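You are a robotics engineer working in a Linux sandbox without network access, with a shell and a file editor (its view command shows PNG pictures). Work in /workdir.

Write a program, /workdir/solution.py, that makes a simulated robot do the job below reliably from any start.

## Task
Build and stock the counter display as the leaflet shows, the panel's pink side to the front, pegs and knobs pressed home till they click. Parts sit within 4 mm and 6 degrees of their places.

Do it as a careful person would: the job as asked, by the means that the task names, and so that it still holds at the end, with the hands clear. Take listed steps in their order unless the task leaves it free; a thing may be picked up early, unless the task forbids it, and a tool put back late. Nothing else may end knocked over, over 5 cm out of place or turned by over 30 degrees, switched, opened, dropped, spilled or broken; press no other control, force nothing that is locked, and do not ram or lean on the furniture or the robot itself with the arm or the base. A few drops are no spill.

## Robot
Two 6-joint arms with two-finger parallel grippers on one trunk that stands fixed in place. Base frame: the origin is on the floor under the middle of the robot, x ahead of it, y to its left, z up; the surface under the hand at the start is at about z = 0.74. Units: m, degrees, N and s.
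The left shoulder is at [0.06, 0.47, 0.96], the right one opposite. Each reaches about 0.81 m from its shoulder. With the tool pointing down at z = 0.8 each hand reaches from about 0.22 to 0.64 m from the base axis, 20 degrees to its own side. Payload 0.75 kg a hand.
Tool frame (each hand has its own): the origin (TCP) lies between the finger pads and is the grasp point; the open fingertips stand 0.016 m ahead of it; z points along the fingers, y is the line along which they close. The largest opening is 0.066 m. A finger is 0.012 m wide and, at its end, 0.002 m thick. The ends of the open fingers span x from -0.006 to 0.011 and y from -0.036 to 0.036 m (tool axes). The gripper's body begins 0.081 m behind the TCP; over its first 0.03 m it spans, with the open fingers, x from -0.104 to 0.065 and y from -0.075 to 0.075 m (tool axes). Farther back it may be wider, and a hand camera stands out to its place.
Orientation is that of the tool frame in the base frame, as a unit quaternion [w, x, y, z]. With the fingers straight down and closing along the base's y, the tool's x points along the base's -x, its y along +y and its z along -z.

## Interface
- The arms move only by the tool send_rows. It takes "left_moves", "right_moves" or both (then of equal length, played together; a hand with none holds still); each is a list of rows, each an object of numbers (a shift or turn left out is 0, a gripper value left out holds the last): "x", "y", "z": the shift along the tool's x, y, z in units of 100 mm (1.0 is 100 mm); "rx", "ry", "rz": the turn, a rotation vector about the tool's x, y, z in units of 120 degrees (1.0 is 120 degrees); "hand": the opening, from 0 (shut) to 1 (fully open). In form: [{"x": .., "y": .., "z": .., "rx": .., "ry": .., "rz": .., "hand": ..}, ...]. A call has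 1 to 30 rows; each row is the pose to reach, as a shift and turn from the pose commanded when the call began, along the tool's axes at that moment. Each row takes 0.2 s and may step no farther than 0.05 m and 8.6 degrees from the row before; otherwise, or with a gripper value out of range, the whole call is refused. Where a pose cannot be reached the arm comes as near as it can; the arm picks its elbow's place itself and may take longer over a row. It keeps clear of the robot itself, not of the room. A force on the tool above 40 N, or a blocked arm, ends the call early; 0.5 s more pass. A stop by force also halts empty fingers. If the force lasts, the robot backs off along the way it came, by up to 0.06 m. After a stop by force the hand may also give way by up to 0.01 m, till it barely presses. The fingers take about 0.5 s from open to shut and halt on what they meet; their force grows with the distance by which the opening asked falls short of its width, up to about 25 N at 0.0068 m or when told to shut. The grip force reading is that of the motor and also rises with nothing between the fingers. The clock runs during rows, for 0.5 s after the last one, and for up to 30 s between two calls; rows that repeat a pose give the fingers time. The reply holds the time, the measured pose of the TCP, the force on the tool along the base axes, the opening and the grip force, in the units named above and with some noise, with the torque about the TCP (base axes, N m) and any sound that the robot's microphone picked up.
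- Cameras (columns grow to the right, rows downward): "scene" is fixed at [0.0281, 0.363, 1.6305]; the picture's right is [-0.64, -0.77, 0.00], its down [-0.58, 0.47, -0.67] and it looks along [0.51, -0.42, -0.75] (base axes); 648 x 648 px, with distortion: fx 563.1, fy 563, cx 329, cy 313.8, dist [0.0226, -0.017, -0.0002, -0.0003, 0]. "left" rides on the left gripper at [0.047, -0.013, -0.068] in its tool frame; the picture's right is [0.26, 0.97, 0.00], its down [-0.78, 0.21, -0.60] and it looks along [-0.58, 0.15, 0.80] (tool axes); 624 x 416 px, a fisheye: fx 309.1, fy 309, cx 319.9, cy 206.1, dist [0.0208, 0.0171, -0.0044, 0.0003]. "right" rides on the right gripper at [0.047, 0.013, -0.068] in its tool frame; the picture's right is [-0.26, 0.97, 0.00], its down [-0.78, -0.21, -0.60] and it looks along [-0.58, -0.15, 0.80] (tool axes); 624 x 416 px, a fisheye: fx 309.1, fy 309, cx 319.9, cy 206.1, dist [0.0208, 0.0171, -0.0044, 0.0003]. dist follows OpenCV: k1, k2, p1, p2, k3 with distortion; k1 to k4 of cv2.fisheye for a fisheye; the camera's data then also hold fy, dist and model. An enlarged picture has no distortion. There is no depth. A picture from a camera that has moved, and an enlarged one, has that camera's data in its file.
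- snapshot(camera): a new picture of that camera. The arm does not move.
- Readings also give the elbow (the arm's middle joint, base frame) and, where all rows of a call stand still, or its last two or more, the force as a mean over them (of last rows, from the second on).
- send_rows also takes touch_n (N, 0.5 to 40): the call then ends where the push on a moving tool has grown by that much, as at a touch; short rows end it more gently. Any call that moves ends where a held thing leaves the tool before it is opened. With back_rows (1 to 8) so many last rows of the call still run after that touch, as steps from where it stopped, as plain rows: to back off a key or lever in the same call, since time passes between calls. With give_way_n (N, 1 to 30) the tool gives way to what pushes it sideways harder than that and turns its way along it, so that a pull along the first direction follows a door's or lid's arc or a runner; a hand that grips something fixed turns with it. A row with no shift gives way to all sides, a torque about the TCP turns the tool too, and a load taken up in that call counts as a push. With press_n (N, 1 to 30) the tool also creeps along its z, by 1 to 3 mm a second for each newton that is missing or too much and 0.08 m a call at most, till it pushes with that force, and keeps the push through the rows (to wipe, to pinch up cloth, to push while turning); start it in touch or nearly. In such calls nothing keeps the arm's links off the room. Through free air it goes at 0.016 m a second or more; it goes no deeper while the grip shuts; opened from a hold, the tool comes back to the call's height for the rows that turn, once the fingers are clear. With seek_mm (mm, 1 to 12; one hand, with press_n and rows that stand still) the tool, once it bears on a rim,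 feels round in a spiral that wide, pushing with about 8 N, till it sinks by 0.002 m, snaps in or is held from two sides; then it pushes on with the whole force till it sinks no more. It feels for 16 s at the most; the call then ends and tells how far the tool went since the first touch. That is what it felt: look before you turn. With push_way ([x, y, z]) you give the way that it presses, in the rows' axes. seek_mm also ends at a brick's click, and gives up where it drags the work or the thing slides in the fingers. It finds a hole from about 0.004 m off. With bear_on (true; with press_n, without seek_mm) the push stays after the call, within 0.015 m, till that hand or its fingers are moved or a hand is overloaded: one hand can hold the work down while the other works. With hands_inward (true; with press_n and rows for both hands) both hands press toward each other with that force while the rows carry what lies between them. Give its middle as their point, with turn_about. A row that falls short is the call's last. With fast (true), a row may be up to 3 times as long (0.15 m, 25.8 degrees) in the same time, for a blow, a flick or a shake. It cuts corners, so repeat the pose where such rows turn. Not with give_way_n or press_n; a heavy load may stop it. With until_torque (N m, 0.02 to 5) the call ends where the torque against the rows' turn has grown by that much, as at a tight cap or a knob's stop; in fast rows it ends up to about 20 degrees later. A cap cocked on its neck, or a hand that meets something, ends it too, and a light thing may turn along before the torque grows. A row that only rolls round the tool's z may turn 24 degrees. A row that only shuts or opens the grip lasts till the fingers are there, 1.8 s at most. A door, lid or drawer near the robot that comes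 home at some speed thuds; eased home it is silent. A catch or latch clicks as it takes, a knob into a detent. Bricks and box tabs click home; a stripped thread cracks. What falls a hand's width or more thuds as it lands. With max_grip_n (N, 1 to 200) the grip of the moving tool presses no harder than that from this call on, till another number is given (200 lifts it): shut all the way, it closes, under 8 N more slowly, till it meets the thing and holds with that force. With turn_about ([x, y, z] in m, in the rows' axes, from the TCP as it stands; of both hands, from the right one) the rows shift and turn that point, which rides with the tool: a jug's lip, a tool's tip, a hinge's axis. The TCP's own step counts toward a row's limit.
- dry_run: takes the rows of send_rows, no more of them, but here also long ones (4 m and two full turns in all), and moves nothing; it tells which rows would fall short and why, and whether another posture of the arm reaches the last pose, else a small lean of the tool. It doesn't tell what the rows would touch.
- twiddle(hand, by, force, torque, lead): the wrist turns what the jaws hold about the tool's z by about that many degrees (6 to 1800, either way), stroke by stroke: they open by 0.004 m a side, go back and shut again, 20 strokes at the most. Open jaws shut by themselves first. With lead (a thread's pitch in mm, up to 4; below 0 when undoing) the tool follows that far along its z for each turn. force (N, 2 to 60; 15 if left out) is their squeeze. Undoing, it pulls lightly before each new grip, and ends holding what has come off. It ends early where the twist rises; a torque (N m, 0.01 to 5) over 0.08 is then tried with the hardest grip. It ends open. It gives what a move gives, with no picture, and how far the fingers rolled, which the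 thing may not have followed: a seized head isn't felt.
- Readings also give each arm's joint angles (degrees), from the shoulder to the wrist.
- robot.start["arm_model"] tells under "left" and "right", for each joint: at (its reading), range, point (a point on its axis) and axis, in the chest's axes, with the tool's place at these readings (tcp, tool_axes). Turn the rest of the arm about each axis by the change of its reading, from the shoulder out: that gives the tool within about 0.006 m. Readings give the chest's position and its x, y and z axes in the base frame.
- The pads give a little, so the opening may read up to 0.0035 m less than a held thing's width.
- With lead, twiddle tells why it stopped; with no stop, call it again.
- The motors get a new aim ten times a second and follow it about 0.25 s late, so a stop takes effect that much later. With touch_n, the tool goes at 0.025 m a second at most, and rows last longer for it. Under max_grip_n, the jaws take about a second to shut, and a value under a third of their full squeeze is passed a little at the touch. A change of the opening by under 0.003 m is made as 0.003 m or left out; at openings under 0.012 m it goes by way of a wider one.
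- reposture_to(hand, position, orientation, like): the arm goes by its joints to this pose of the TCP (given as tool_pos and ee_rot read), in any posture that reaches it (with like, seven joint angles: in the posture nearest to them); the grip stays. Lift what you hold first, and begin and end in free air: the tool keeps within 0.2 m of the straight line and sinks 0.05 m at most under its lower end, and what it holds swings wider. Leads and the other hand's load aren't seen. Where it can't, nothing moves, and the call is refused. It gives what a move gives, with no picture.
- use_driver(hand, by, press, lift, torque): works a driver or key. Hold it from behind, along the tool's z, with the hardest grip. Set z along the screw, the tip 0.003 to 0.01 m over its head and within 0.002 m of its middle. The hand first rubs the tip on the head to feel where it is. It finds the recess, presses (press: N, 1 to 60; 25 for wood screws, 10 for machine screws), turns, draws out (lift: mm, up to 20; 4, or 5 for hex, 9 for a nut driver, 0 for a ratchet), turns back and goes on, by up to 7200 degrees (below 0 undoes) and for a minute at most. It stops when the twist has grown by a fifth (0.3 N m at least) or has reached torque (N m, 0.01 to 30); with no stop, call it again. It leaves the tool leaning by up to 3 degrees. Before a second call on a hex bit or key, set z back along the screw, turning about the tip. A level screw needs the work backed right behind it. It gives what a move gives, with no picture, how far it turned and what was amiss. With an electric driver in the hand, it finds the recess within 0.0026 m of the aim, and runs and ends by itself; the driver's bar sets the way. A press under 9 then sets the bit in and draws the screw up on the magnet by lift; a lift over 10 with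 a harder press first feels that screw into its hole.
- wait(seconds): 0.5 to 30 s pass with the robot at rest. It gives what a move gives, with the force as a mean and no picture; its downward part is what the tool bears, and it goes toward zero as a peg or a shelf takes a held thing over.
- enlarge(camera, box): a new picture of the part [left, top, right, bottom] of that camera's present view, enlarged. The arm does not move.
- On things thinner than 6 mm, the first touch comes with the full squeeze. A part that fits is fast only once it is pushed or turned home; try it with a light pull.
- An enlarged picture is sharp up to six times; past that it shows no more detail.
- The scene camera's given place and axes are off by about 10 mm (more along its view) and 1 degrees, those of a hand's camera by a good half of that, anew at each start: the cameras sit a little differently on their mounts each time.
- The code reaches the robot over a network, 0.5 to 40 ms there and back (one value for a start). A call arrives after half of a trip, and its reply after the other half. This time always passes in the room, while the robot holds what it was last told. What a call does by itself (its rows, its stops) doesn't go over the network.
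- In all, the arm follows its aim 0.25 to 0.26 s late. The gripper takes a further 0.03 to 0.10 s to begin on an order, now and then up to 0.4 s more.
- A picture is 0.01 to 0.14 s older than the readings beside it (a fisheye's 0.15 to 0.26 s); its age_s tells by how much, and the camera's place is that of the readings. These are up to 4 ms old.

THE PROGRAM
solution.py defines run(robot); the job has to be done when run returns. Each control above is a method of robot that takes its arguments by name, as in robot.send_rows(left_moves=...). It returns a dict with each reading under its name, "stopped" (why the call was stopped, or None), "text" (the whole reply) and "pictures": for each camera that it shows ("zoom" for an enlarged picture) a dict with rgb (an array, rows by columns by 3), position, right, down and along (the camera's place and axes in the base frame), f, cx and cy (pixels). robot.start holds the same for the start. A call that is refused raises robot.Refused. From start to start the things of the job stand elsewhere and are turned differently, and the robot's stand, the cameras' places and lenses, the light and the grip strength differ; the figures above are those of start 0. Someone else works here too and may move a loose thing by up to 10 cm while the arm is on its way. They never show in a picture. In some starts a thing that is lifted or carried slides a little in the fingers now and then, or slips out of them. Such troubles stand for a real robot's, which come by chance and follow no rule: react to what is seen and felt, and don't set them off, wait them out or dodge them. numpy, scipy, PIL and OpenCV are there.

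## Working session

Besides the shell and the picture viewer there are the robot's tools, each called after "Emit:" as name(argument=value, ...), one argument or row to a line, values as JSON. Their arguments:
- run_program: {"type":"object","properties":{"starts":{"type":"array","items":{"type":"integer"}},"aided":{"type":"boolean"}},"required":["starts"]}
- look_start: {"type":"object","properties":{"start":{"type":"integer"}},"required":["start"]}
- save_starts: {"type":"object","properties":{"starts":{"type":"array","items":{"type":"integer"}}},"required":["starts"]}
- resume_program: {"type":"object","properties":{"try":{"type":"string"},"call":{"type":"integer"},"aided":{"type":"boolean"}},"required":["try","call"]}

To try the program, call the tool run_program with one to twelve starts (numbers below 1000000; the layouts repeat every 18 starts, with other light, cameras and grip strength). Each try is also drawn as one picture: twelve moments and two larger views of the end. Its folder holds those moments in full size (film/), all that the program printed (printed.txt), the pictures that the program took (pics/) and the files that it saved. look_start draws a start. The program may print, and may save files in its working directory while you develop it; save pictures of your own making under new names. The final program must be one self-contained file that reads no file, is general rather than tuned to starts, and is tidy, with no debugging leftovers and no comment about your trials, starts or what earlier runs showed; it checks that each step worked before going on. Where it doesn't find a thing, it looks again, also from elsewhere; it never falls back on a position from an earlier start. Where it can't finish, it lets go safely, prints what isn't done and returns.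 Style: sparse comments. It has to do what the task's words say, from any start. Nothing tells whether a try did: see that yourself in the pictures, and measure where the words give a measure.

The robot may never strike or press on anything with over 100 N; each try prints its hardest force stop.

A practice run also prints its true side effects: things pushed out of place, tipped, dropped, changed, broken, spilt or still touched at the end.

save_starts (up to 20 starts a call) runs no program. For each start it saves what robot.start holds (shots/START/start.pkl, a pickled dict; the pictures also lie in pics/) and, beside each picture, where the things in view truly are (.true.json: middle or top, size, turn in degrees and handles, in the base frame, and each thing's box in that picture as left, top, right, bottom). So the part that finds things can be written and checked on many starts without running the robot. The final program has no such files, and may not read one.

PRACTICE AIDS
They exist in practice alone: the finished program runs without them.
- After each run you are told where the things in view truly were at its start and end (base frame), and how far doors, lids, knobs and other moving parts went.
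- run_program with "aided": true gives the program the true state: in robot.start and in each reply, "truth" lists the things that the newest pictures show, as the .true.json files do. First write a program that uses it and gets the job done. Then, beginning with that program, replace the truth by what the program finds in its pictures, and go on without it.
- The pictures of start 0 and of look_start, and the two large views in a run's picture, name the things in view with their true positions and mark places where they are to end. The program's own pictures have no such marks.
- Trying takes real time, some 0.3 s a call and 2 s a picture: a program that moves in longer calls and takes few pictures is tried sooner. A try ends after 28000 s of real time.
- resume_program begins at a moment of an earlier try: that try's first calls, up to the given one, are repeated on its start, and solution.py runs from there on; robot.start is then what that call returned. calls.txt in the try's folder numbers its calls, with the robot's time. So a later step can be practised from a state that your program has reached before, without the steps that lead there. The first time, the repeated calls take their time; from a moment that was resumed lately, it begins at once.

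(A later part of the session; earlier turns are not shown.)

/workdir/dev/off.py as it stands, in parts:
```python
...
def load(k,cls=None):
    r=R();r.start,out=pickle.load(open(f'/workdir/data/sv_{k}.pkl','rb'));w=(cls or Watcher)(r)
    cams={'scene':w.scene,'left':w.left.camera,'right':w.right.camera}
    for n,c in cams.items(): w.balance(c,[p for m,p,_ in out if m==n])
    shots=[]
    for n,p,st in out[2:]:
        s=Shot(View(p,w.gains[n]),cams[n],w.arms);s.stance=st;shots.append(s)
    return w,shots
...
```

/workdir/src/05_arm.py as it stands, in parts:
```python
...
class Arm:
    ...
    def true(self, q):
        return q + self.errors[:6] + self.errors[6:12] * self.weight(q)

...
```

```bash
cd /workdir; cat src/09_handling.py src/10_base.py src/11_mating.py src/12_build.py
```

```text
# ---------------------------------------------------------------- handling

TIP = np.array([0.0037, 0, 0.016])  # the middle between the fingertips, in the tool frame
STAND_OFF = 0.045


def pinches(points, closings, ways):
    """Tool poses with the fingertips at the points, closing along the given lines and pointing the given ways."""
    poses = frame(points, ways, closings)
    return np.concatenate([poses, poses @ turn(np.pi * Z)]) @ pose(-TIP)


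def leaning(azimuths, tilts):
    return heading(azimuths) * np.sin(tilts)[:, None] - Z * np.cos(tilts)[:, None]


def backed(poses, distance):
    return poses @ pose(-distance * Z)


class Lost(Trouble):
    """A part is not where it was thought to be."""

    def __init__(self, body):
        super().__init__(f"the {body.name} is not where it was")
        self.body = body


class Handler(Finder):
    """Takes parts up and sets them down."""

    def fitness(self, arm, stations, width, skip, bonus, most=150):
        """Rates sets of tool poses by their reach and room; -inf where any pose of a set is no good."""
        q, slack = arm.solve(stations)
        smooth = (abs(np.diff(q, axis=1)).max((1, 2), initial=0) < 1.2)
        score = np.where((slack.min(1) > 0.02) & smooth, bonus + 2 * np.minimum(slack.min(1), 0.3), -np.inf)
        rated = np.full(len(score), -np.inf)
        order = np.argsort(-score)[:np.isfinite(score).sum()]
        for some in np.array_split(order, np.arange(most, len(order), most))[:8]:
            if len(some):
                room = self.clearance(arm, q[some].reshape(-1, 6), width, None, skip, True).reshape(len(some), -1).min(1)
                rated[some] = np.where(room > 0.0015, score[some] - 0.004 / np.clip(room, 1e-4, 0.02), -np.inf)
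            if np.isfinite(rated).sum() > most / 3:
                break
        return rated

    def pick_stations(self, body, grasps, lift):
        tools = body.pose @ grasps
        return np.stack([backed(tools, STAND_OFF), backed(tools, STAND_OFF / 2), tools, shifted(tools, lift)], -3)

    def place_stations(self, tools, hover):
        return np.stack([shifted(tools, hover), tools, backed(tools, STAND_OFF / 2), backed(tools, STAND_OFF)], -3)

    def choose(self, arms, body, grasps, bonus, opening, lift, targets=None, hover=None):
        """The arm and grasp that suit both where a part is and one of the poses it may be given."""
        best = (-np.inf, None, None)
        for arm in arms:
            palm = apply(grasps, arm.palm[:, :3])
            score = np.where((body.shape.distance(palm) - arm.palm[:, 3]).min(1) > 0.005, bonus, -np.inf)
            if targets is not None:
                stations = self.place_stations(targets[:, None] @ grasps, hover)
                reached = arm.solve(self.pick_stations(body, grasps, lift))[1].min(1) > 0.02
                score = self.fitness(arm, stations.reshape(-1, *stations.shape[2:]), opening, [body],
                                     np.tile(np.where(reached, score, -np.inf), len(targets)), 400)
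                score = score.reshape(len(targets), -1).max(0)
            score = self.fitness(arm, self.pick_stations(body, grasps, lift), opening, [body], score)
            best = max(best, (score.max(), arm, grasps[score.argmax()]), key=lambda choice: choice[0])
        if best[1] is None:
            raise Trouble(f"no way to hold the {body.name}")
        return best[1:]

    def make_way(self, arm, goal):
        """Parks the other arm if it stands near where this one is going."""
        other = self.other(arm)
        mine, theirs = arm.beads(arm.solve(goal)[0])[0], other.beads(other.joints)[0]
        if cdist(mine, theirs).min() < 0.16:
            self.park(other)

    def sight(self, camera, body, point=(0, 0, 0), radius=None, others=(), least=0.5):
        """Looks at a point of a body. Returns whether the body is there."""
        target = apply(body.pose, point)
        shot = self.shoot(camera, None if radius is None else target, radius)
        found = self.study(shot, body, least)
        for other in others:
            self.study(shot, other, least)
        return found is not None and found[0] >= least

    def approach(self, arm, body, grasp, opening, doubt, radius=None, tolerance=1 * MM):
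        """Brings the open fingers round a part, having looked at it from close by."""
        self.make_way(arm, body.pose @ grasp)
        self.travel(arm, backed(body.pose @ grasp, STAND_OFF), hand=opening)
        body.loosen(doubt)
        if not self.sight(arm.camera, body, apply(grasp, TIP), radius):
            raise Lost(body)
        self.line(arm, backed(body.pose @ grasp, 0.022))
        self.settle(arm, backed(body.pose @ grasp, 0.022), TIP, 1.5 * tolerance, 1.5 * DEG, 3, arm.tool.pose[:3, 2])
        if not self.sight(arm.camera, body, apply(grasp, TIP), radius):
            raise Lost(body)
        self.line(arm, body.pose @ grasp, 0.008)
        self.settle(arm, body.pose @ grasp, TIP, tolerance, 1.0 * DEG, 5)

    def clasp(self, arm, body, grasp, thickness, play=2.0):
        """Shuts the fingers on a part, which then rides with the tool."""
        self.grip(arm, 0)
        if not thickness - 0.0042 < arm.width < thickness + 0.003 or arm.width < 0.0004:
            raise Trouble(f"the fingers missed the {body.name}")
        body.attach(arm.tool)
        body.local = shifted(body.local, -apply(body.local @ grasp, TIP)[1] * Y)
        body.loosen(variances(np.array([0.5, 0.3, 0.5]) * play, play), arm.tool.pose @ pose(TIP))
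        arm.load = body

    def release(self, arm, opening, doubt=variances(1.0, 1.0)):
        """Opens the fingers and draws them straight back."""
        body, arm.load = arm.load, None
        if body:
            body.attach(None)
            body.loosen(doubt)
        self.grip(arm, opening)
        self.line(arm, backed(arm.tool.pose, STAND_OFF))

    def best_target(self, arm, targets, hover, opening, bonus=0.0):
        """Of the poses that the load may be given, the one that suits the arm best."""
        stations = self.place_stations(targets @ inv(arm.load.local), hover)
        score = self.fitness(arm, stations, opening, [arm.load], bonus)
        if np.isinf(score.max()):
            raise Trouble(f"no way to set the {arm.load.name} down")
        return targets[score.argmax()]

    def lift(self, arm, shift, step=0.012):
        if not self.line(arm, shifted(arm.tool.pose, shift), step) or arm.width < 0.0004:
            raise Trouble(f"the {arm.load.name} did not come up")

    def set_down(self, arm, target, opening):
        """Lowers the load to a pose on a surface and lets go."""
        goal = target @ inv(arm.load.local)
        self.make_way(arm, goal)
        self.travel(arm, shifted(goal, 0.04 * Z))
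        self.line(arm, shifted(goal, 0.004 * Z))
        self.line(arm, shifted(goal, -0.001 * Z), 0.003, -1.5 * Z)
        self.release(arm, opening, level(1.5, 0, 0.3, 0.5) if arm.load in self.tubs else variances(2, 5))

    def recover(self, trouble):
        for arm in self.arms:
            if arm.load:
                self.release(arm, OPENING)
        if isinstance(trouble, Lost):
            self.search(trouble.body)

    def persist(self, step, *parts):
        """Does a step, and sets things right and tries again where it goes wrong."""
        for attempt in range(5):
            try:
                return step(*parts)
            except Trouble as trouble:
                print(f"{trouble}; trying again" if attempt < 4 else trouble)
                if attempt == 4:
                    raise
                self.recover(trouble)

# ---------------------------------------------------------------- bringing the base within reach

WORK = np.array([0.36, -0.01, -90 * DEG])  # where both arms reach all of the display
DRAG, DRAG_RADIUS = 13.0, 0.094  # the table's friction on the base, and its mean lever
LATTICE = np.array([0.015, 0.015, 7.5 * DEG])
TUB_OPENING, KNOB_OPENING = 0.056, 0.042


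def round_grasps(depth, tilts):
    """Grasps across an upright round thing, and a bonus for the upright ones."""
    azimuth, tilt = grid(np.arange(0, 180, 12) * DEG, np.array(tilts) * DEG).T
    grasps = pinches(-depth * Z, heading(azimuth + np.pi / 2), leaning(azimuth, tilt))
    return grasps, np.tile(-0.8 * tilt ** 2, 2)


def base_handles():
    """Pinches on the walls of the wells and sockets: a tool pose in the base's frame, the wall's thickness, a toll."""
    walls = [((u, WELL_V, -7.5), Y, 31, (-36, -20, 0, 20, 36), 0) for u in (-37.5, 37.5)]
    walls += [((u, -68.5, -7.5), X, 13, (-36, -20, 0, 20, 36), 0) for u in WELLS[::2]]
    walls += [((u, SOCKET_V, -4.5), Y, 15.3, (-18, 18), 4) for u in (-157.4, 157.4)]
    for point, along, width, tilts, toll in walls:
        for tilt in np.array(tilts) * DEG:
            for grasp in pinches((np.array([point]) - along * point[2] * np.sin(tilt) * (0.5 if toll else 1)) * MM,
                                 np.cross(along, Z), along * np.sin(tilt) - Z * np.cos(tilt)):
                yield grasp, width * MM, toll + 3 * (1 - np.cos(tilt))


def base_pose(state):
    return pose(state * [1, 1, 0] + (TABLE + BASE_HEIGHT * MM) * Z, spin(2, state[..., 2]))


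def state_of(place):
    return np.r_[place[:2, 3], bearing(place[:3, 0])]


def drag_wrench(move, lever):
    """The force and the torque at a handle, `lever` away from the middle, for a move (x, y, yaw) of the base."""
    scale = DRAG / norm(move * [1, 1, DRAG_RADIUS])[..., None]
    force = scale * move * [1, 1, 0]
    return force, scale * move * [0, 0, DRAG_RADIUS ** 2] - np.cross(lever * [1, 1, 0], force)


class Dragger(Handler):
    """Clears the way, and slides and turns the base to where it can be built on."""

    def base_state(self):
        return state_of(self.base.pose)

    def base_lattice(self):
        """The cells, states and room of the free places for the base; the first is where it stands."""
        cells = grid(np.arange(-26, 12), np.arange(-16, 17), np.arange(48))
        cells = cells[np.argsort(cells.any(1), kind="stable")]
        states = self.base_state() + cells * LATTICE
        inside = (abs(states[:, :2] - (0.5, -0.05)) < (0.2, 0.16)).all(1) | (abs(cells[:, :2]) < 2).all(1)
        cells, states = cells[inside], states[inside]
        rim = np.array([(u, v, -30) for u, v in grid(np.linspace(-165, 165, 23), np.linspace(-75, 75, 11))
                        if abs(u) == 165 or abs(v) == 75]) * MM
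        flat = grid(MAP_X, MAP_Y, [TABLE + 0.004])[:, None]
        chart = self.gaps(flat, 0.0, [self.base, *self.tubs, *self.knobs], floor=-1).reshape(len(MAP_X), -1)
        room = []
        for some in np.array_split(states, 40):
            at = ((apply(base_pose(some), rim)[..., :2] - (MAP_X[0], MAP_Y[0])) / CELL).astype(np.float32)
            room += list(cv2.remap(chart.astype(np.float32), at[..., 1], at[..., 0], cv2.INTER_LINEAR).min(1))
        free = np.array(room) > min(0.012, room[0] - 0.002)
        return cells[free], states[free], np.array(room)[free]

    def base_way(self, pinch_torque):
        """The cheapest chain of strokes (arm, grasp, wall, states) that brings the base to its place."""
        cells, states, room = self.base_lattice()
        moves = np.array([m for m in grid(*[(-1, 0, 1)] * 3) if m.any()])
        lengths = norm(moves * [1, 1, 0.8]).astype(np.float32)
        index = np.full((60, 60, 48), len(cells))
        index[tuple(cells.T)] = np.arange(len(cells))
        after = np.array([index[tuple(((cells + m) % index.shape).T)] for m in moves])
        options, tolls, torques = [], [], []
        for arm, (grasp, wall, toll) in itertools.product(self.arms, base_handles()):
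            tools = base_pose(states) @ grasp
            fits = (arm.solve(tools)[1] > 0.1) & (apply(tools, arm.palm[-8:, :3])[..., 0].min(1) > PLATFORM_X + 0.01)
            fits[fits] = arm.solve(backed(tools[fits], STAND_OFF))[1] > 0.04
            if fits.any():
                lever = spin(2, states[0, 2] + np.arange(48) * LATTICE[2]) @ grasp[:3, 3]
                torque = abs(drag_wrench(moves[:, None] * LATTICE, lever)[1][..., 2])
                options.append((arm, grasp, wall))
                torques.append(np.where(torque < pinch_torque, 2 * torque, np.inf))
                tolls.append(np.where(fits, 1 + 0.02 / np.clip(room, 0.003, 0.05) + toll, np.inf))
        tolls, torques = np.array(tolls, np.float32), np.array(torques, np.float32)
        away = norm(np.column_stack([states[:, :2] - WORK[:2], wrap(states[:, 2] - WORK[2])]) / LATTICE)
        barred = np.column_stack([np.where(np.isinf(tolls), tolls, 0), np.full(len(options), np.inf, np.float32)])
        left = barred + np.r_[np.where(away < 1.8, 8 * away, np.inf), 0].astype(np.float32)
        for _ in range(150):
            before = left.copy()
            for m, length in enumerate(lengths):
                onward = length * (tolls + torques[:, m, cells[:, 2]]) + left[:, after[m]]
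                np.minimum(left[:, :-1], onward, out=left[:, :-1])
            np.minimum(left, left.min(0) + barred + 18, out=left)
            if (before == left).all():
                break
        strokes, node = [], 0
        while np.isfinite(left[:, node].min()):
            k = left[:, node].argmin()
            way = [states[node]]
            while True:
                onward = lengths * (tolls[k, node] + torques[k, :, cells[node, 2]]) + left[k, after[:, node]]
                if onward.min() > left[k, node] + 1e-3:
                    break
                way.append(way[-1] + moves[onward.argmin()] * LATTICE)
                node = after[onward.argmin(), node]
            if away[node] < 1.8 and left[:, node].min() > 8 * away[node] - 1e-3:
                goal = np.r_[WORK[:2], way[-1][2] + wrap(WORK[2] - way[-1][2])]
                return strokes + [(*options[k], np.array(way[:max(1, len(way) - 1)] + [goal]))]
            strokes.append((*options[k], np.array(way)))

    def take_round(self, body, targets, hover=0.04 * Z):
        """Picks up a tub or a knob so that it can be given one of the target poses."""
        tub = body in self.tubs
        opening = TUB_OPENING if tub else KNOB_OPENING
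        grasps, bonus = round_grasps(0.018 if tub else 0.004, np.arange(-50, 51, 10))
        grasps = inv(body.pose) @ pose(body.position) @ grasps
        arm, grasp = self.choose(self.arms, body, grasps, bonus, opening, 0.045 * Z, targets, hover)
        self.approach(arm, body, grasp, opening, level(3, 0) if tub else variances(np.array([2, 2, 2]), 0), 0.04)
        self.clasp(arm, body, grasp, 0.041 if tub else 0.027)
        self.lift(arm, 0.045 * Z)
        return arm, opening

    def set_aside(self, body, swept):
        """Moves a loose part to a free place away from the base's way."""
        places = grid(np.arange(0.26, 0.47, 0.02), np.arange(-0.54, 0.39, 0.02), [TABLE + 0.004])
        places = places[(self.gaps(places[:, None], 0.0, [body], most=0.07, floor=-1) > 0.06) & (swept(places) > 0.07)]
        places = places[np.argsort(norm(places - body.position))[:60:5]]
        places[:, 2] = body.position[2]
        targets = np.array([pose(place, spin(2, yaw) @ body.pose[:3, :3])
                            for place in places for yaw in np.arange(-60, 61, 30) * DEG])
        arm, opening = self.take_round(body, targets)
        way = norm(targets[:, :3, 3] - body.position)
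        self.set_down(arm, self.best_target(arm, targets, 0.04 * Z, opening, -2 * way), opening)

    def stroke(self, arm, grasp, wall, states):
        """Pinches a wall of the base and leads the base through the states, as long as it follows."""
        self.approach(arm, self.base, grasp, wall + 0.013, level(2, 1))
        self.clasp(arm, self.base, grasp, wall + 0.002)
        self.base.attach(None)
        arm.load, aimed = None, states[0]
        states[1:-1] = (states[:-2] + 2 * states[1:-1] + states[2:]) / 4
        for leg in np.array_split(states[1:], int(np.ceil((len(states) - 1) / 3))) + [states[-1:]] * 2:
            now = self.base_state()
            now[2] = aimed[2] + wrap(now[2] - aimed[2])
            slid = state_of(inv(base_pose(now)) @ arm.tool.pose @ inv(grasp))
            if abs(slid[2]) > 14 * DEG or arm.width < 0.6 * wall or norm((now - states[-1]) / LATTICE) < 0.4:
                break
            held, way = standing(*slid[:2], 0, slid[2]) @ grasp, np.vstack([now, leg])
            way = np.array([np.interp(np.arange(0, len(leg) + 0.1, 0.5), range(len(way)), column) for column in way.T]).T
            places, aimed = base_pose(way[1:]), leg[-1]
            wrench = np.hstack(drag_wrench(np.diff(way, axis=0), (places @ held - places)[:, :3, 3])) - [0, 0, 1.5, 0, 0, 0]
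            went = self.follow(arm, arm.solve(places @ held)[0], wrench)
            place = base_pose(state_of(arm.tool.pose @ inv(held)))
            self.base.put(place, level(2.5, 7, 0.3, 0.5), about=pose(apply(place @ grasp, TIP)))
            seen = self.sight(arm.camera, self.base)
            print("LEG", went, seen, np.round((self.base_state() - aimed)[:2] / MM), round(wrap(self.base_state() - aimed)[2] / DEG, 1), np.round(slid / [MM, MM, DEG], 1), arm.width, arm.force)
            if not (went and seen):
                break
        self.relax(arm)
        self.release(arm, wall + 0.013)
        self.base.loosen(level(2, 2))
        if not self.sight(arm.camera, self.base):
            raise Lost(self.base)

    def bring_base(self):
        for _ in range(14):
            miss = self.base_state() - WORK
            if norm(miss[:2]) < 0.013 and abs(wrap(miss[2])) < 4 * DEG:
                return
            strokes = self.base_way(0.4) or self.base_way(0.9)
            if not strokes:
                break
            places = base_pose(np.vstack([stroke[-1] for stroke in strokes]))

            def swept(points):
                return self.base.shape.distance(apply(inv(places), points)).min(0)

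            for body in self.tubs + self.knobs:
                if swept(body.position[None] - 0.01 * Z)[0] < 0.045:
                    self.set_aside(body, swept)
            self.stroke(*strokes[0])
        raise Trouble("the base is not within reach")

# ---------------------------------------------------------------- putting one part into another

class Fit:
    """How a part goes home: its pose there and the way in, both in the host's frame; the travel from first
    touch to home; and the part's leading point."""

    def __init__(self, host, seat, way, depth, point):
        self.host, self.seat, self.way, self.depth, self.point = host, seat, way, depth * MM, np.array(point) * MM

    @property
    def forward(self):
        return self.host.pose[:3, :3] @ self.way

    def place(self, gap):
        """The part's pose in the room, `gap` short of the first touch."""
        return self.host.pose @ shifted(self.seat, -(self.depth + gap) * self.way)

    def mouth(self):
        return apply(self.place(0), self.point)

    def gap(self, body):
        return (self.mouth() - apply(body.pose, self.point)) @ self.forward

    def aside(self, body):
        return apply(body.pose, self.point) - self.mouth() + self.gap(body) * self.forward


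class Fitter(Dragger):
    """Guides a held part home under the eyes of both hands."""

    def watch(self, arm, points, rate, near=0.12, far=0.22):
        """Brings an arm's camera to where it sees the points."""
        self.travel(arm, self.vantage(arm, points, rate, near, far))

    def compare(self, arm, fit, radius=None, cameras=None):
        """Measures the load against its host. Returns how many pictures showed both."""
        count = 0
        for camera in cameras or (self.other(arm).camera, arm.camera):
            shot = self.shoot(camera, None if radius is None else fit.mouth() - fit.gap(arm.load) / 2 * fit.forward, radius)
            found = [self.study(shot, body, 0.45) for body in (fit.host, arm.load)]
            count += all(share and share[0] >= 0.45 for share in found)
        print("   miss", fmt(fit.aside(arm.load) / MM), "gap %.1f" % (fit.gap(arm.load) / MM), "sd", fmt(np.sqrt(np.diag(arm.load.doubt(fit.host, fit.point))) / MM, 2), "tilt", fmt(offset(fit.place(0), arm.load.pose)[3:] / DEG))
        return count

    def line_up(self, arm, fit, gap, tolerance, step=0.008, shift=np.zeros(3)):
        goal = shifted(fit.place(gap), shift) @ inv(arm.load.local)
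        if norm((goal - arm.tool.pose)[:3, 3]) > 0.003:
            self.line(arm, goal, step)
        done = self.settle(arm, goal, apply(arm.load.local, fit.point), tolerance, 0.8 * DEG, 8, fit.forward)
        print("   lined up", done, fmt(fit.aside(arm.load) / MM), "gap %.1f" % (fit.gap(arm.load) / MM))

    def advance(self, arm, fit, distance, force, step=0.002):
        """Moves the load on along its way in, from where it is."""
        self.line(arm, shifted(arm.tool.pose, distance * fit.forward), step, force * fit.forward)
        print("   advanced", fmt(fit.aside(arm.load) / MM), "gap %.1f" % (fit.gap(arm.load) / MM), arm.force)

# ---------------------------------------------------------------- building the display

POST_OPENING = 0.038


def post_grasps():
    """Grasps from either side of a post, and a bonus for low ones across the plain faces."""
    height, tilt = grid(np.arange(-150, -9, 20), np.arange(-70, 71, 10) * DEG).T
    grasps, bonus = [], []
    for closing, along, lead, toll in ((Y, X, 3, 0), (X, Y, 7, 0.3)):
        ways = np.outer(np.sin(tilt), along) - np.outer(np.cos(tilt), Z)
        points = 3.85 * X + np.outer(height, Z) + np.outer(lead * np.sign(tilt), along)
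        grasps.append(pinches(points * MM, closing, ways))
        bonus.append(np.tile(-4 * MM * height - toll, 2))
    return np.concatenate(grasps), np.concatenate(bonus)


class Builder(Fitter):
    """The steps of the leaflet."""

    def post_fit(self, side):
        seat = pose(np.array([side * (SOCKET_U + TENON_X), SOCKET_V, POST_HEIGHT]) * MM, spin(2, np.pi * (side > 0)))
        return Fit(self.base, seat, -Z, TENON_LENGTH, (TENON_X, 0, -POST_HEIGHT - TENON_LENGTH))

    def stand_post(self, post, side):
        fit = self.post_fit(side)
        arm, grasp = self.choose(self.arms, post, *post_grasps(), POST_OPENING, 0.05 * Z,
                                 fit.place(-fit.depth)[None], 0.05 * Z)
        print("GRASP", arm.side, fmt(apply(grasp, TIP) / MM), fmt(grasp[:3, 2], 2), fmt(grasp[:3, 0], 2))
        self.approach(arm, post, grasp, POST_OPENING, level(2, 4, 0.5, 0.5))
        self.clasp(arm, post, grasp, 0.023)
        self.lift(arm, 0.05 * Z, 0.008)
        self.make_way(arm, fit.place(0.02) @ inv(post.local))
        self.travel(arm, fit.place(0.02) @ inv(post.local))
        self.watch(self.other(arm), [fit.mouth(), fit.mouth() + 0.02 * Z], lambda ways: -6 * (ways[:, 2] - 0.5) ** 2)
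        self.compare(arm, fit)
        self.compare(arm, fit, 0.035)
        return arm, fit
```

```bash
cd /workdir; cat dev/lib.py dev/log.py dev/harness.py dev/dry.py dev/d9.py dev/t1.py dev/r1.py; cat solution.py; ls; ls runs | tail -30
```

```text
import glob,pickle,sys,time,json
sys.path.insert(0,'/workdir')
for _f in sorted(glob.glob('/workdir/src/*.py')): exec(compile(open(_f).read(),_f,'exec'))
np.set_printoptions(precision=4,suppress=True,linewidth=170)
from mont import mont
def campose(p):
    u,_,v=np.linalg.svd(np.column_stack([p['right'],p['down'],p['along']]));return pose(p['position'],u@v)
def overlay(view,sights,sc=1):
    im=cv2.resize((np.clip(view.rgb,0,1)[...,::-1]*255).astype(np.uint8),None,fx=sc,fy=sc,interpolation=cv2.INTER_CUBIC)
    for s in sights:
        g=getattr(s,'good',np.ones(len(s.pixels)))
        for u,k in zip(s.pixels,g):
            x,y=np.round((u+.5)*sc-.5).astype(int)
            if 0<=x<im.shape[1]-1 and 0<=y<im.shape[0]-1: im[y:y+1+(sc>1),x:x+1+(sc>1)]=(0,255,0) if k>.4 else (0,0,255)
    return im
def refine(builder,p0,sd,groups,iters=8,reach=(6,4,3,3,2,2,2,2),verbose=True):
    """groups: dict(place,spread,shots=[(view,pre,arg,hidden)]); builder(p,arg)->list of (shape,local pose)"""
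    names=list(p0);p=np.array([p0[k] for k in names],float);pi=p.copy();n=len(p);sd=np.array([sd.get(k,sd['*']) for k in names])
    for g in groups: g.setdefault('tw',np.zeros(6))
    for it in range(iters):
        rc=reach[min(it,len(reach)-1)];cache={}
        def built(arg):
            if arg not in cache: cache[arg]=[builder(dict(zip(names,p+(1e-3*np.eye(n)[k] if k>=0 else 0))),arg) for k in range(-1,n)]
            return cache[arg]
        N=n+6*len(groups);H=np.zeros((N,N));b=np.zeros(N);H[:n,:n]=np.diag(1/sd**2);b[:n]=(pi-p)/sd**2;rs=[]
        for gi,g in enumerate(groups):
            sl=np.r_[np.arange(n),n+6*gi+np.arange(6)];Pi=np.linalg.inv(g['spread']);H[np.ix_(sl[n:],sl[n:])]+=Pi;b[sl[n:]]-=Pi@g['tw'];g['sights']=[];g['res']=[]
            for view,pre,arg,hidden in g['shots']:
                B=built(arg);ss=[]
                for j,(sh,loc) in enumerate(B[0]):
                    place=pre@g['place']@nudge(g['tw'])@loc
                    def hid(pts):
                        h=hidden(pts)
                        for k,(s2,l2) in enumerate(B[0]):
                            if k!=j:
                                I=inv(pre@g['place']@nudge(g['tw'])@l2)
                                for so in s2.solids: h|=so.blocks(apply(I,pts),I[:3,3])
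                        return h
                    s=Sight(view,sh,place,hid)
                    if len(s.pixels)<8: continue
                    f,c=s.measure(rc);eye=inv(place)[:3,3];base=s.marks[:,0];Jp=np.zeros((len(f),n))
                    for k in range(n):
                        s2,l2=B[k+1][j];m=s2.outline(eye)[0]
                        if len(m)!=len(sh.outline(eye)[0]): continue
                        d=(apply(inv(loc)@l2,m[s.index,0])-base)/1e-3
                        if abs(d).max()>.02: continue
                        Jp[:,k]=(s.across[:,:3]*d).sum(1)
                    A=np.column_stack([Jp,s.across@adjoint(inv(loc))])
                    _,gr,cn=np.unique(s.groups,return_inverse=True,return_counts=True)
                    w=c/(1+(f/(rc*.4))**2)**1.5/(.35**2*(1+cn[gr]/4))
                    H[np.ix_(sl,sl)]+=A.T@(A*w[:,None]);b[sl]+=A.T@(w*f);s.good=np.minimum(2*c,1)*(abs(f)<1);ss.append(s);rs.append(f[c>.4]);g['res'].append(f[c>.4])
                g['sights'].append(ss)
        d=np.linalg.solve(H,b);p+=d[:n]
        for gi,g in enumerate(groups): g['tw']=g['tw']+d[n+6*gi:n+6*gi+6];g['H']=H[n+6*gi:n+6*gi+6,n+6*gi:n+6*gi+6]
        r=np.concatenate(rs)
        if verbose: print(it,'med|r| %.3f in1 %.2f'%(np.median(abs(r)),(abs(r)<1).mean()),len(r))
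    C=np.linalg.inv(H)
    print(' '.join('%s=%.2f(%.2f)'%(k,v,np.sqrt(C[i,i])) for i,(k,v) in enumerate(zip(names,p))))
    return dict(zip(names,p))
nothing=lambda pts:np.zeros(len(pts),bool)
def qpose(r,side): q=r[side+'_ee_rot'];return pose(r[side+'_tool_pos'],Rotation.from_quat([q[1],q[2],q[3],q[0]]).as_matrix())
def gain_of(ps):
    c=[]
    for p in ps:
        v=View(p);g=np.stack(np.meshgrid(np.arange(.3,.7,.01),np.arange(-.5,.4,.01),[.74]),-1).reshape(-1,3)
        u=v.project(apply(inv(campose(p)),g));u=u[v.shows(u)].astype(int);k=v.rgb[u[:,1],u[:,0]];k=k[(k[:,1]>k[:,0]*1.05)&(k[:,1]>.2)];c.append(k/k[:,1:2])
    return TABLE_COLOUR/np.median(np.concatenate(c),0)
def rectify(view,place,us,vs,sc,step=10,gam=1,lab=1):
    """place: plane frame in camera; picture of the plane (u right, v up), mm"""
    U,V=np.meshgrid(np.arange(us[0],us[1],1/sc),np.arange(vs[1],vs[0],-1/sc))
    px=view.project(apply(place,np.stack([U,V,0*U],-1)*MM)).astype(np.float32)
    im=(255*np.clip(cv2.remap(view.rgb,px[...,0],px[...,1],cv2.INTER_CUBIC),0,1)[...,::-1]**gam).astype(np.uint8).copy();g=im.copy()
    for u in range(-(-us[0]//step)*step,us[1],step):
        x=int((u-us[0])*sc);cv2.line(g,(x,0),(x,9999),(255,255,0) if u else (0,0,255),1)
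        if u%(step*lab)==0: cv2.putText(im,str(u),(x+1,10),0,.35,(0,255,255));cv2.putText(g,str(u),(x+1,10),0,.35,(0,255,255))
    for v in range(-(-vs[0]//step)*step,vs[1],step):
        y=int((vs[1]-v)*sc);cv2.line(g,(0,y),(9999,y),(255,255,0) if v else (0,0,255),1)
        if v%(step*lab)==0: cv2.putText(im,str(v),(1,y-1),0,.35,(0,255,255));cv2.putText(g,str(v),(1,y-1),0,.35,(0,255,255))
    return cv2.addWeighted(im,.7,g,.3,0)
import time,pickle
class Logged:
    """dev wrapper: writes every reply's unusual lines to log.txt"""
    def __init__(s,robot,name='log.txt'):
        s.r=robot;s.start=robot.start;s.Refused=robot.Refused;s.f=open(name,'w');s.n=0;s.before=0;s.last=robot.start
    def note(s,*a): print(*a,file=s.f,flush=True)
    def __getattr__(s,k):
        fn=getattr(s.r,k)
        def call(**kw):
            try: r=fn(**kw)
            except s.Refused as e:
                s.note('   REFUSED',k,e);raise
            s.n+=1
            if 'left_tool_pos' in r: s.last=r
            usual=('t:','left_','right_','chest ','left joints allow','right joints allow')
            odd=[l for l in r.get('text','').splitlines() if l.strip() and not l.startswith(usual)] if k not in('snapshot','enlarge') else []
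            d={a:(len(b) if a.endswith('moves') else b) for a,b in kw.items() if a not in('position','orientation','like')}
            side=[x for x in('left','right') if x+'_moves' in kw or kw.get('hand')==x]
            rd=' '.join(f"{r[x+'_tool_pos']} F{r.get(x+'_mean force',r[x+'_wrist_force'])} w{r[x+'_grip_width']} g{r[x+'_grasp_force']}" for x in side if x+'_tool_pos' in r)
            s.note(f'#{s.n+s.before}',k,d,rd,*odd)
            return r
        return call
from lib import *
import lib,os,traceback
from log import Logged
def fmt(v,k=1): return '['+' '.join('%.*f'%(k,x) for x in np.ravel(v))+']'
def twist(t): return fmt(t[:3]/MM)+fmt(t[3:]/DEG)
lib.fmt=fmt;lib.twist=twist
def dev(cls):
    class Dev(cls):
        quiet=False
        def identify(s,*a,**k):
            s.quiet=True
            try: return cls.identify(s,*a,**k)
            finally: s.quiet=False
        def study(s,shot,body,least=.5):
            if s.quiet: return cls.study(s,shot,body,least)
            before=inv(shot.camera.pose)@body.pose;got=[];old=lib.match
            def spy(*a):
                r=old(*a);got.append(r);return r
            lib.match=spy
            try: r=cls.study(s,shot,body,least)
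            finally: lib.match=old
            n=s.robot.n+s.robot.before;os.makedirs('ov',exist_ok=True)
            if not hasattr(shot,'im'): shot.im=(np.clip(shot.view.rgb,0,1)[...,::-1]**.8*255).astype(np.uint8).copy();shot.name='ov/%04d_%03d_%s.jpg'%(n,len(os.listdir('ov')),shot.camera.name[0])
            if got and got[0]:
                sg=got[0][5];k=shot.view.focal[0]/sg.view.focal[0]
                for u,g in zip((sg.pixels+.5)*k-.5,sg.good):
                    cv2.circle(shot.im,(int(round(u[0])),int(round(u[1]))),1,(0,255,0) if g>.4 else (0,0,255),-1)
                s.robot.note('   see',shot.name[3:-4],body.name,'%.2f %d'%r,twist(got[0][4]))
            else: s.robot.note('   see',shot.name[3:-4],body.name,'out of sight')
            cv2.imwrite(shot.name,shot.im,[cv2.IMWRITE_JPEG_QUALITY,92]);return r
    return Dev
def checkpoint(job,name):
    r=job.robot;job.robot=None;c=job.__class__;job.__class__=Finder
    for k,v in job.lenses.items():
        v.rgb=v.hsv=v.likeness=v.colour=None
    with open(name+'.pkl','wb') as f: pickle.dump((job,r.n+r.before),f)
    job.robot=r;job.__class__=c;print('CHECKPOINT',name,r.n+r.before);r.note('CHECKPOINT',name,r.n+r.before)
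def reshape(job):
    fresh={'base':base_shape,'panel':panel_shape,'header':header_shape,'post':post_shape,'peg':peg_shape,'knob':knob_shape}
    for b in job.things:
        kind=b.name.split()[-1]
        b.shape=fresh[kind]() if kind in fresh else (card_shape if kind=='card' else tub_shape)(b.name.split()[0]);b.beads=b.shape.beads()
    for a in job.arms: a.palm=palm_beads(a.sign)
    class R: start=None
    if hasattr(job,'prepare'): job.prepare()
def begin(robot,cls,resume=None):
    robot=Logged(robot);lib.print=robot.note;cls=dev(cls)
    if resume is None: return cls(robot)
    job,n=pickle.load(open('/workdir/runs/'+resume+'.pkl','rb'));job.__class__=cls;job.robot=robot;robot.before=n;robot.n=0
    reshape(job);return job
def where(job,bodies=None):
    print(' '.join('%s%s'%(b.name[:5],np.round(b.position,3).tolist()) for b in bodies or job.things).replace(', ',','))
def gather(job,arm,target,dirs,radii,bodies,out,near=.11,far=.2):
    for d in dirs:
        d=unit(d)
        try: job.watch(arm,[target],lambda ways:8*ways@d,near,far)
        except Trouble as e: print(e);continue
        for r in radii:
            p=job.picture(arm.camera,None if r is None else target,r)
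            out.append((p,job.gains[arm.side],[inv(arm.camera.pose)@b.pose for b in bodies],arm.camera.pose))
    return out
from d9 import *
from harness import fmt,twist,reshape,where
import traceback,lib
def dry(cls):
    class Dry(cls):
        rows=0;calls=0;pics=0;worst=9
        def send(s,arm,commands,hand=None,**o):
            s.calls+=1;s.rows+=len(commands)
            if hand is not None: arm.width=hand if hand>0 else getattr(s,'_thick',.01)
            return True
        def follow(s,arm,path,*a,**k):
            cls.follow(s,arm,path,*a,**k);arm.drift*=0;arm.joints=np.array(path[-1]);arm.command=arm.flange(arm.rest(arm.joints));return True
        def resume(s,arm): arm.calls=0
        def settle(s,arm,goal,*a,**k): arm.joints=arm.solve(goal)[0];return True
        def shoot(s,camera,target=None,radius=None): s.pics+=1;return Shot(None,camera,s.arms)
        def study(s,shot,body,least=.5): return .9,100
        def clasp(s,arm,body,grasp,thickness,*a,**k): s._thick=thickness;return cls.clasp(s,arm,body,grasp,thickness,*a,**k)
    return Dry
def dry_world(k,cls):
    w=world(k,dry(cls));reshape(w);lib.print=lambda *a,**k:None
    for a in w.arms: a.joints=a.solve(aim((0.27,0.45*a.sign,1.07),0,5*DEG))[0]
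    return w
def cp(name,cls):
    job,n=pickle.load(open('/workdir/runs/'+name+'.pkl','rb'));job.__class__=dry(cls);reshape(job)
    lib.print=lambda *a,**k:print(*a) if str(a[0]).startswith(('GRASP','no ','the ')) else None
    return job
from d8 import *
def synth(k,cls):
    """world 16 (for 16) or 1 with the loose things put where layout k has them"""
    w=world(16 if k==16 else 1,cls);T=truth(k)
    for t in T:
        if t['name']=='display base': w.base.local=standing(*t['centre'][:2],.774,t['yaw']*DEG)
    for b in w.tubs:
        for t in T:
            if 'tub' in t['name'] and b.name.split()[0] in t['name']: b.local=pose(np.add(t['centre'],[0,0,.021]))
    ks=[t for t in T if 'knob' in t['name']]
    for b,t in zip(w.knobs,ks): b.local=pose(t['centre'])
    w.fixtures[-1].local=w.fixtures[-1].local.copy();w.fixtures[-1].local[0,3]=.78
    return w
if __name__=='__main__':
  ims=[]
  for k in range(18):
    w=synth(k,Dragger);im,P=plan_view(w,330);T=truth(k)
    st=w.base_way(.4)
    print(k,np.round(w.base_state()/[1,1,DEG],2),[(t['centre'][:2],t['tilt']) for t in T if 'knob' in t['name']],st and [(a.side[0],np.round(apply(g,TIP)[:2]*1e3).tolist(),round(np.arccos(-g[2,2])/DEG),len(way)-1) for a,g,wd,way in st])
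    for i,(a,g,wd,way) in enumerate(st or []):
        col=[(255,0,0),(0,160,0),(0,0,255),(200,200,0)][i%4]
        for s in way[1::2]: cv2.polylines(im,[P(apply(base_pose(s),np.array([[-165,-75,0],[165,-75,0],[165,75,0],[-165,75,0]])*MM))],True,col,1)
        cv2.polylines(im,[P((base_pose(way)@g)[:,:3,3])],False,col,3)
    ims.append(im)
  mont(ims,'/workdir/v/a.png',4,1)
from dry import *
for name in ('020_start3/base','020_start6/base','020_start9/base'):
  for side in (1,-1):
   for k in (0,1):
    w=cp(name,Builder);t0=time.time();w.posts.sort(key=lambda p:p.position[1])
    print(name,side,k,end=' ')
    try: arm,fit=w.stand_post(w.posts[k],side);print('    ',fmt(arm.joints/DEG,0),fmt(w.other(arm).camera.position,2),round(time.time()-t0,1))
    except Trouble as e: print(e)
from harness import *
out,q0,play=pickle.load(open('../data/ramp.pkl','rb'))
print(fmt(q0/DEG),fmt(play/DEG,2))
W=800;ims=[]
for j in range(6):
    im=np.full((400,W,3),255,np.uint8);c=np.array([o[1][j] for o in out]);r=np.array([o[3][j] for o in out]);m=(c.max()+c.min())/2;a=max(np.ptp(c)/2,.8*DEG)*1.1;raw=np.array([o[4][j]+o[3][j]-o[2][j] for o in out])
    P=lambda v:np.column_stack([np.linspace(10,W-10,len(v)),200-(v-m)/a*170]).astype(np.int32)
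    for g in np.arange(-15,16)*.1*DEG:
        y=int(200-g/a*170);cv2.line(im,(0,y),(W,y),(225,225,225))
    cv2.polylines(im,[P(c)],False,(255,0,0));cv2.polylines(im,[P(r)],False,(0,0,255))
    for p in P(r): cv2.circle(im,tuple(map(int,p)),2,(0,0,200),-1)
    cv2.polylines(im,[P(raw)],False,(0,160,0));ims.append(im)
mont(ims,'../v/a.png',2,1)
import sys; sys.path.insert(0,'/workdir/dev')
from harness import *
def run(robot):
    job=begin(robot,Builder,'021_start3/hover');arm=job.left;out=[]
    job.line(arm,shifted(arm.tool.pose,.03*Z));job.relax(arm)
    q0=arm.joints.copy();c0=arm.rest(q0)
    amp=np.array([.4,0,1.,1.,1.,0])*DEG;W=np.array([0,0,0,0,0,2.])*DEG
    for mode in (0,1,2):
        n=16
        for s in (np.r_[np.linspace(0,1,n//2+1)[1:],np.linspace(1,-1,n+1)[1:],np.linspace(-1,0,n//2+1)[1:]] if mode<2 else np.zeros(12)):
            c=c0+s*amp;job.send(arm,[c+W,c] if mode==1 else [c,c]);r=job.robot.last
            out.append((mode,c,arm.joints.copy(),arm.rest(arm.joints),np.delete(r['left_joint angles'],2)*DEG,r['left_tool_pos']))
    pickle.dump((out,q0,arm.play(q0)),open('/workdir/data/ramp.pkl','wb'))
__pycache__
data
dev
mont.py
pics
runs
shots
solution.py
src
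start0
tab.py
v
010_start0
011_start3
012_start3
013_start3
014_start0
015_start0
016_start0
017_start0
017_start1
017_start11
017_start14
017_start16
017_start4
017_start6
017_start9
018_start11
018_start14
018_start6
019_start11
019_start14
019_start6
020_start0
020_start3
020_start6
020_start9
021_start3
022_start3
023_start3
024_start3
025_start3
```

View /workdir/start0/pics/000_scene.png

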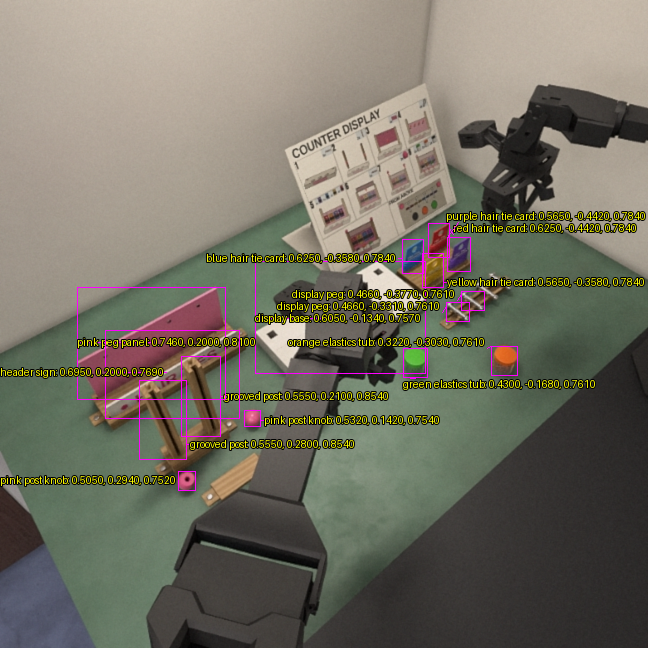

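```bash
cd /workdir; ls v data | head -80; ls shots | head -30; ls shots/0 shots/0/pics; python3 -c "
import json,glob
for f in sorted(glob.glob('shots/0/pics/*scene*.true.json')):
    d=json.load(open(f));print(type(d)); 
    for t in (d if isinstance(d,list) else d.get('things',d)): print(t)
"; ls start0/pics; cat dev/d8.py dev/d7.py
```

```text
data:
cal_10208.pkl
cal_10438.pkl
cam3.npy
ctl0.pkl
ctl_10113.pkl
ctl_10281.pkl
grip.pkl
grip0.pkl
hys.pkl
hys2.pkl
loc2.pkl
loc_10208.pkl
loc_10438.pkl
o.txt
pnp.pkl
post.pkl
ramp.pkl
sv_0.pkl
sv_1.pkl
sv_11.pkl
sv_14.pkl
sv_16.pkl
sv_4.pkl
sv_6.pkl
sv_9.pkl
w_0.pkl
w_1.pkl
w_11.pkl
w_14.pkl
w_16.pkl
w_4.pkl
w_6.pkl
w_9.pkl

v:
a.png
b.png
c.png
z.png
0
1
10
11
12
13
14
15
16
17
2
3
4
5
6
7
8
9
shots/0:
pics
start.pkl

shots/0/pics:
000_left.json
000_left.png
000_left.true.json
000_right.json
000_right.png
000_right.true.json
000_scene.json
000_scene.png
000_scene.true.json
<class 'dict'>
{'name': 'display base', 'centre': [0.605, -0.134, 0.757], 'size': [0.33, 0.15, 0.034], 'yaw': -91.0, 'tilt': 0, 'foot_top_z': [0.74, 0.774], 'box': [255, 261, 425, 373]}
{'name': 'grooved post', 'centre': [0.555, 0.28, 0.854], 'size': [0.024, 0.022, 0.221], 'yaw': -180.0, 'tilt': 0, 'foot_top_z': [0.744, 0.965], 'box': [139, 380, 186, 459]}
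{'name': 'grooved post', 'centre': [0.555, 0.21, 0.854], 'size': [0.024, 0.022, 0.221], 'yaw': -180.0, 'tilt': 0, 'foot_top_z': [0.744, 0.965], 'box': [181, 356, 220, 436]}
{'name': 'pink peg panel', 'centre': [0.746, 0.2, 0.81], 'size': [0.273, 0.132, 0.005], 'yaw': -90.0, 'tilt': 92, 'foot_top_z': [0.744, 0.876], 'box': [77, 287, 225, 399]}
{'name': 'header sign', 'centre': [0.695, 0.2, 0.769], 'size': [0.273, 0.005, 0.05], 'yaw': -90.0, 'tilt': 0, 'foot_top_z': [0.744, 0.794], 'box': [105, 330, 239, 418]}
{'name': 'red hair tie card', 'centre': [0.625, -0.442, 0.784], 'size': [0.056, 0.01, 0.082], 'yaw': -90.0, 'tilt': 0, 'foot_top_z': [0.743, 0.825], 'box': [428, 223, 449, 257]}
{'name': 'yellow hair tie card', 'centre': [0.565, -0.358, 0.784], 'size': [0.056, 0.01, 0.082], 'yaw': -90.0, 'tilt': 0, 'foot_top_z': [0.743, 0.825], 'box': [422, 253, 443, 287]}
{'name': 'blue hair tie card', 'centre': [0.625, -0.358, 0.784], 'size': [0.056, 0.01, 0.082], 'yaw': -90.0, 'tilt': 0, 'foot_top_z': [0.743, 0.825], 'box': [402, 239, 423, 273]}
{'name': 'purple hair tie card', 'centre': [0.565, -0.442, 0.784], 'size': [0.056, 0.01, 0.082], 'yaw': -90.0, 'tilt': 0, 'foot_top_z': [0.743, 0.825], 'box': [447, 237, 470, 271]}
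{'name': 'black elastics tub', 'centre': [0.466, 0.053, 0.761], 'size': [0.042, 0.042, 0.042], 'yaw': 86.0, 'tilt': 0, 'foot_top_z': [0.74, 0.782]}
{'name': 'orange elastics tub', 'centre': [0.322, -0.303, 0.761], 'size': [0.042, 0.042, 0.042], 'yaw': 94.0, 'tilt': 0, 'foot_top_z': [0.74, 0.782], 'box': [491, 346, 517, 375]}
{'name': 'green elastics tub', 'centre': [0.43, -0.168, 0.761], 'size': [0.042, 0.042, 0.042], 'yaw': 79.0, 'tilt': 0, 'foot_top_z': [0.74, 0.782], 'box': [403, 348, 427, 377]}
{'name': 'pink post knob', 'centre': [0.505, 0.294, 0.752], 'size': [0.028, 0.028, 0.025], 'yaw': -87.0, 'tilt': 158, 'foot_top_z': [0.734, 0.771], 'box': [178, 471, 195, 490]}
{'name': 'pink post knob', 'centre': [0.532, 0.142, 0.754], 'size': [0.028, 0.028, 0.025], 'yaw': 82.0, 'tilt': 96, 'foot_top_z': [0.736, 0.771], 'box': [244, 410, 260, 426]}
{'name': 'display peg', 'centre': [0.466, -0.331, 0.761], 'size': [0.019, 0.019, 0.06], 'yaw': -90.0, 'tilt': 90, 'foot_top_z': [0.751, 0.771], 'box': [446, 302, 469, 321]}
{'name': 'display peg', 'centre': [0.466, -0.377, 0.761], 'size': [0.019, 0.019, 0.06], 'yaw': -90.0, 'tilt': 90, 'foot_top_z': [0.751, 0.771], 'box': [461, 291, 484, 310]}
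000_left.json
000_left.png
000_right.json
000_right.png
000_scene.json
000_scene.png
from d7 import *
def world(k,cls):
    w=pickle.load(open(f'/workdir/data/w_{k}.pkl','rb'));w.__class__=cls;w.rest_noted=True;return w
if __name__=='__main__':
  ims=[]
  for k in (0,1,4,6,9,11,14,16):
    w=world(k,Dragger);t0=time.time();im,P=plan_view(w,450)
    st=w.base_way(float(sys.argv[1]))
    if not st: print(k,'none');ims.append(im);continue
    print(k,round(time.time()-t0,1),[(a.side,np.round(apply(g,TIP)[:2]*1e3).tolist(),round(np.arccos(-g[2,2])/DEG),len(way)-1,round((way[-1,2]-way[0,2])/DEG)) for a,g,wd,way in st])
    for i,(a,g,wd,way) in enumerate(st):
        col=[(255,0,0),(0,160,0),(0,0,255),(200,200,0)][i%4]
        for s in way[1::2]: cv2.polylines(im,[P(apply(base_pose(s),np.array([[-165,-75,0],[165,-75,0],[165,75,0],[-165,75,0]])*MM))],True,col,1)
        cv2.polylines(im,[P((base_pose(way)@g)[:,:3,3])],False,col,3)
    ims.append(im)
  mont(ims,'/workdir/v/a.png',3,1)
  import resource;print(resource.getrusage(resource.RUSAGE_SELF).ru_maxrss/1e3)
from d4 import *
def plan_view(w,sc=900):
    im=np.full((int(.8*sc),int(1.3*sc),3),255,np.uint8)
    P=lambda p:np.round(np.stack([(.55-p[...,1])*sc,(.95-p[...,0])*sc],-1)).astype(np.int32)
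    for sh,pl in w.obstacles():
        for so in sh.solids: cv2.polylines(im,[cv2.convexHull(P(apply(pl,so.corners)))],True,{'wood':(0,90,160),'pink':(180,0,255),'green':(0,200,0),'orange':(0,140,255)}.get(sh.colour,(0,0,0)),1)
    cv2.line(im,tuple(map(int,P(np.array([.185,.55])))),tuple(map(int,P(np.array([.185,-.7])))),(99,99,99))
    return im,P
if __name__=='__main__':
  ims=[]
  for k in (0,1,4,6,9,11,14,16):
    w,shots=load(k,Finder)
    for s in shots:
        w.recall(s.stance);w.calibrate(w.owner(s.camera),s)
    w.find_all(shots);im,P=plan_view(w,450);ims.append(im)
    w.robot=None;w.lenses=None;pickle.dump(w,open(f'/workdir/data/w_{k}.pkl','wb'))
  mont(ims,'/workdir/v/a.png',3,1)
```

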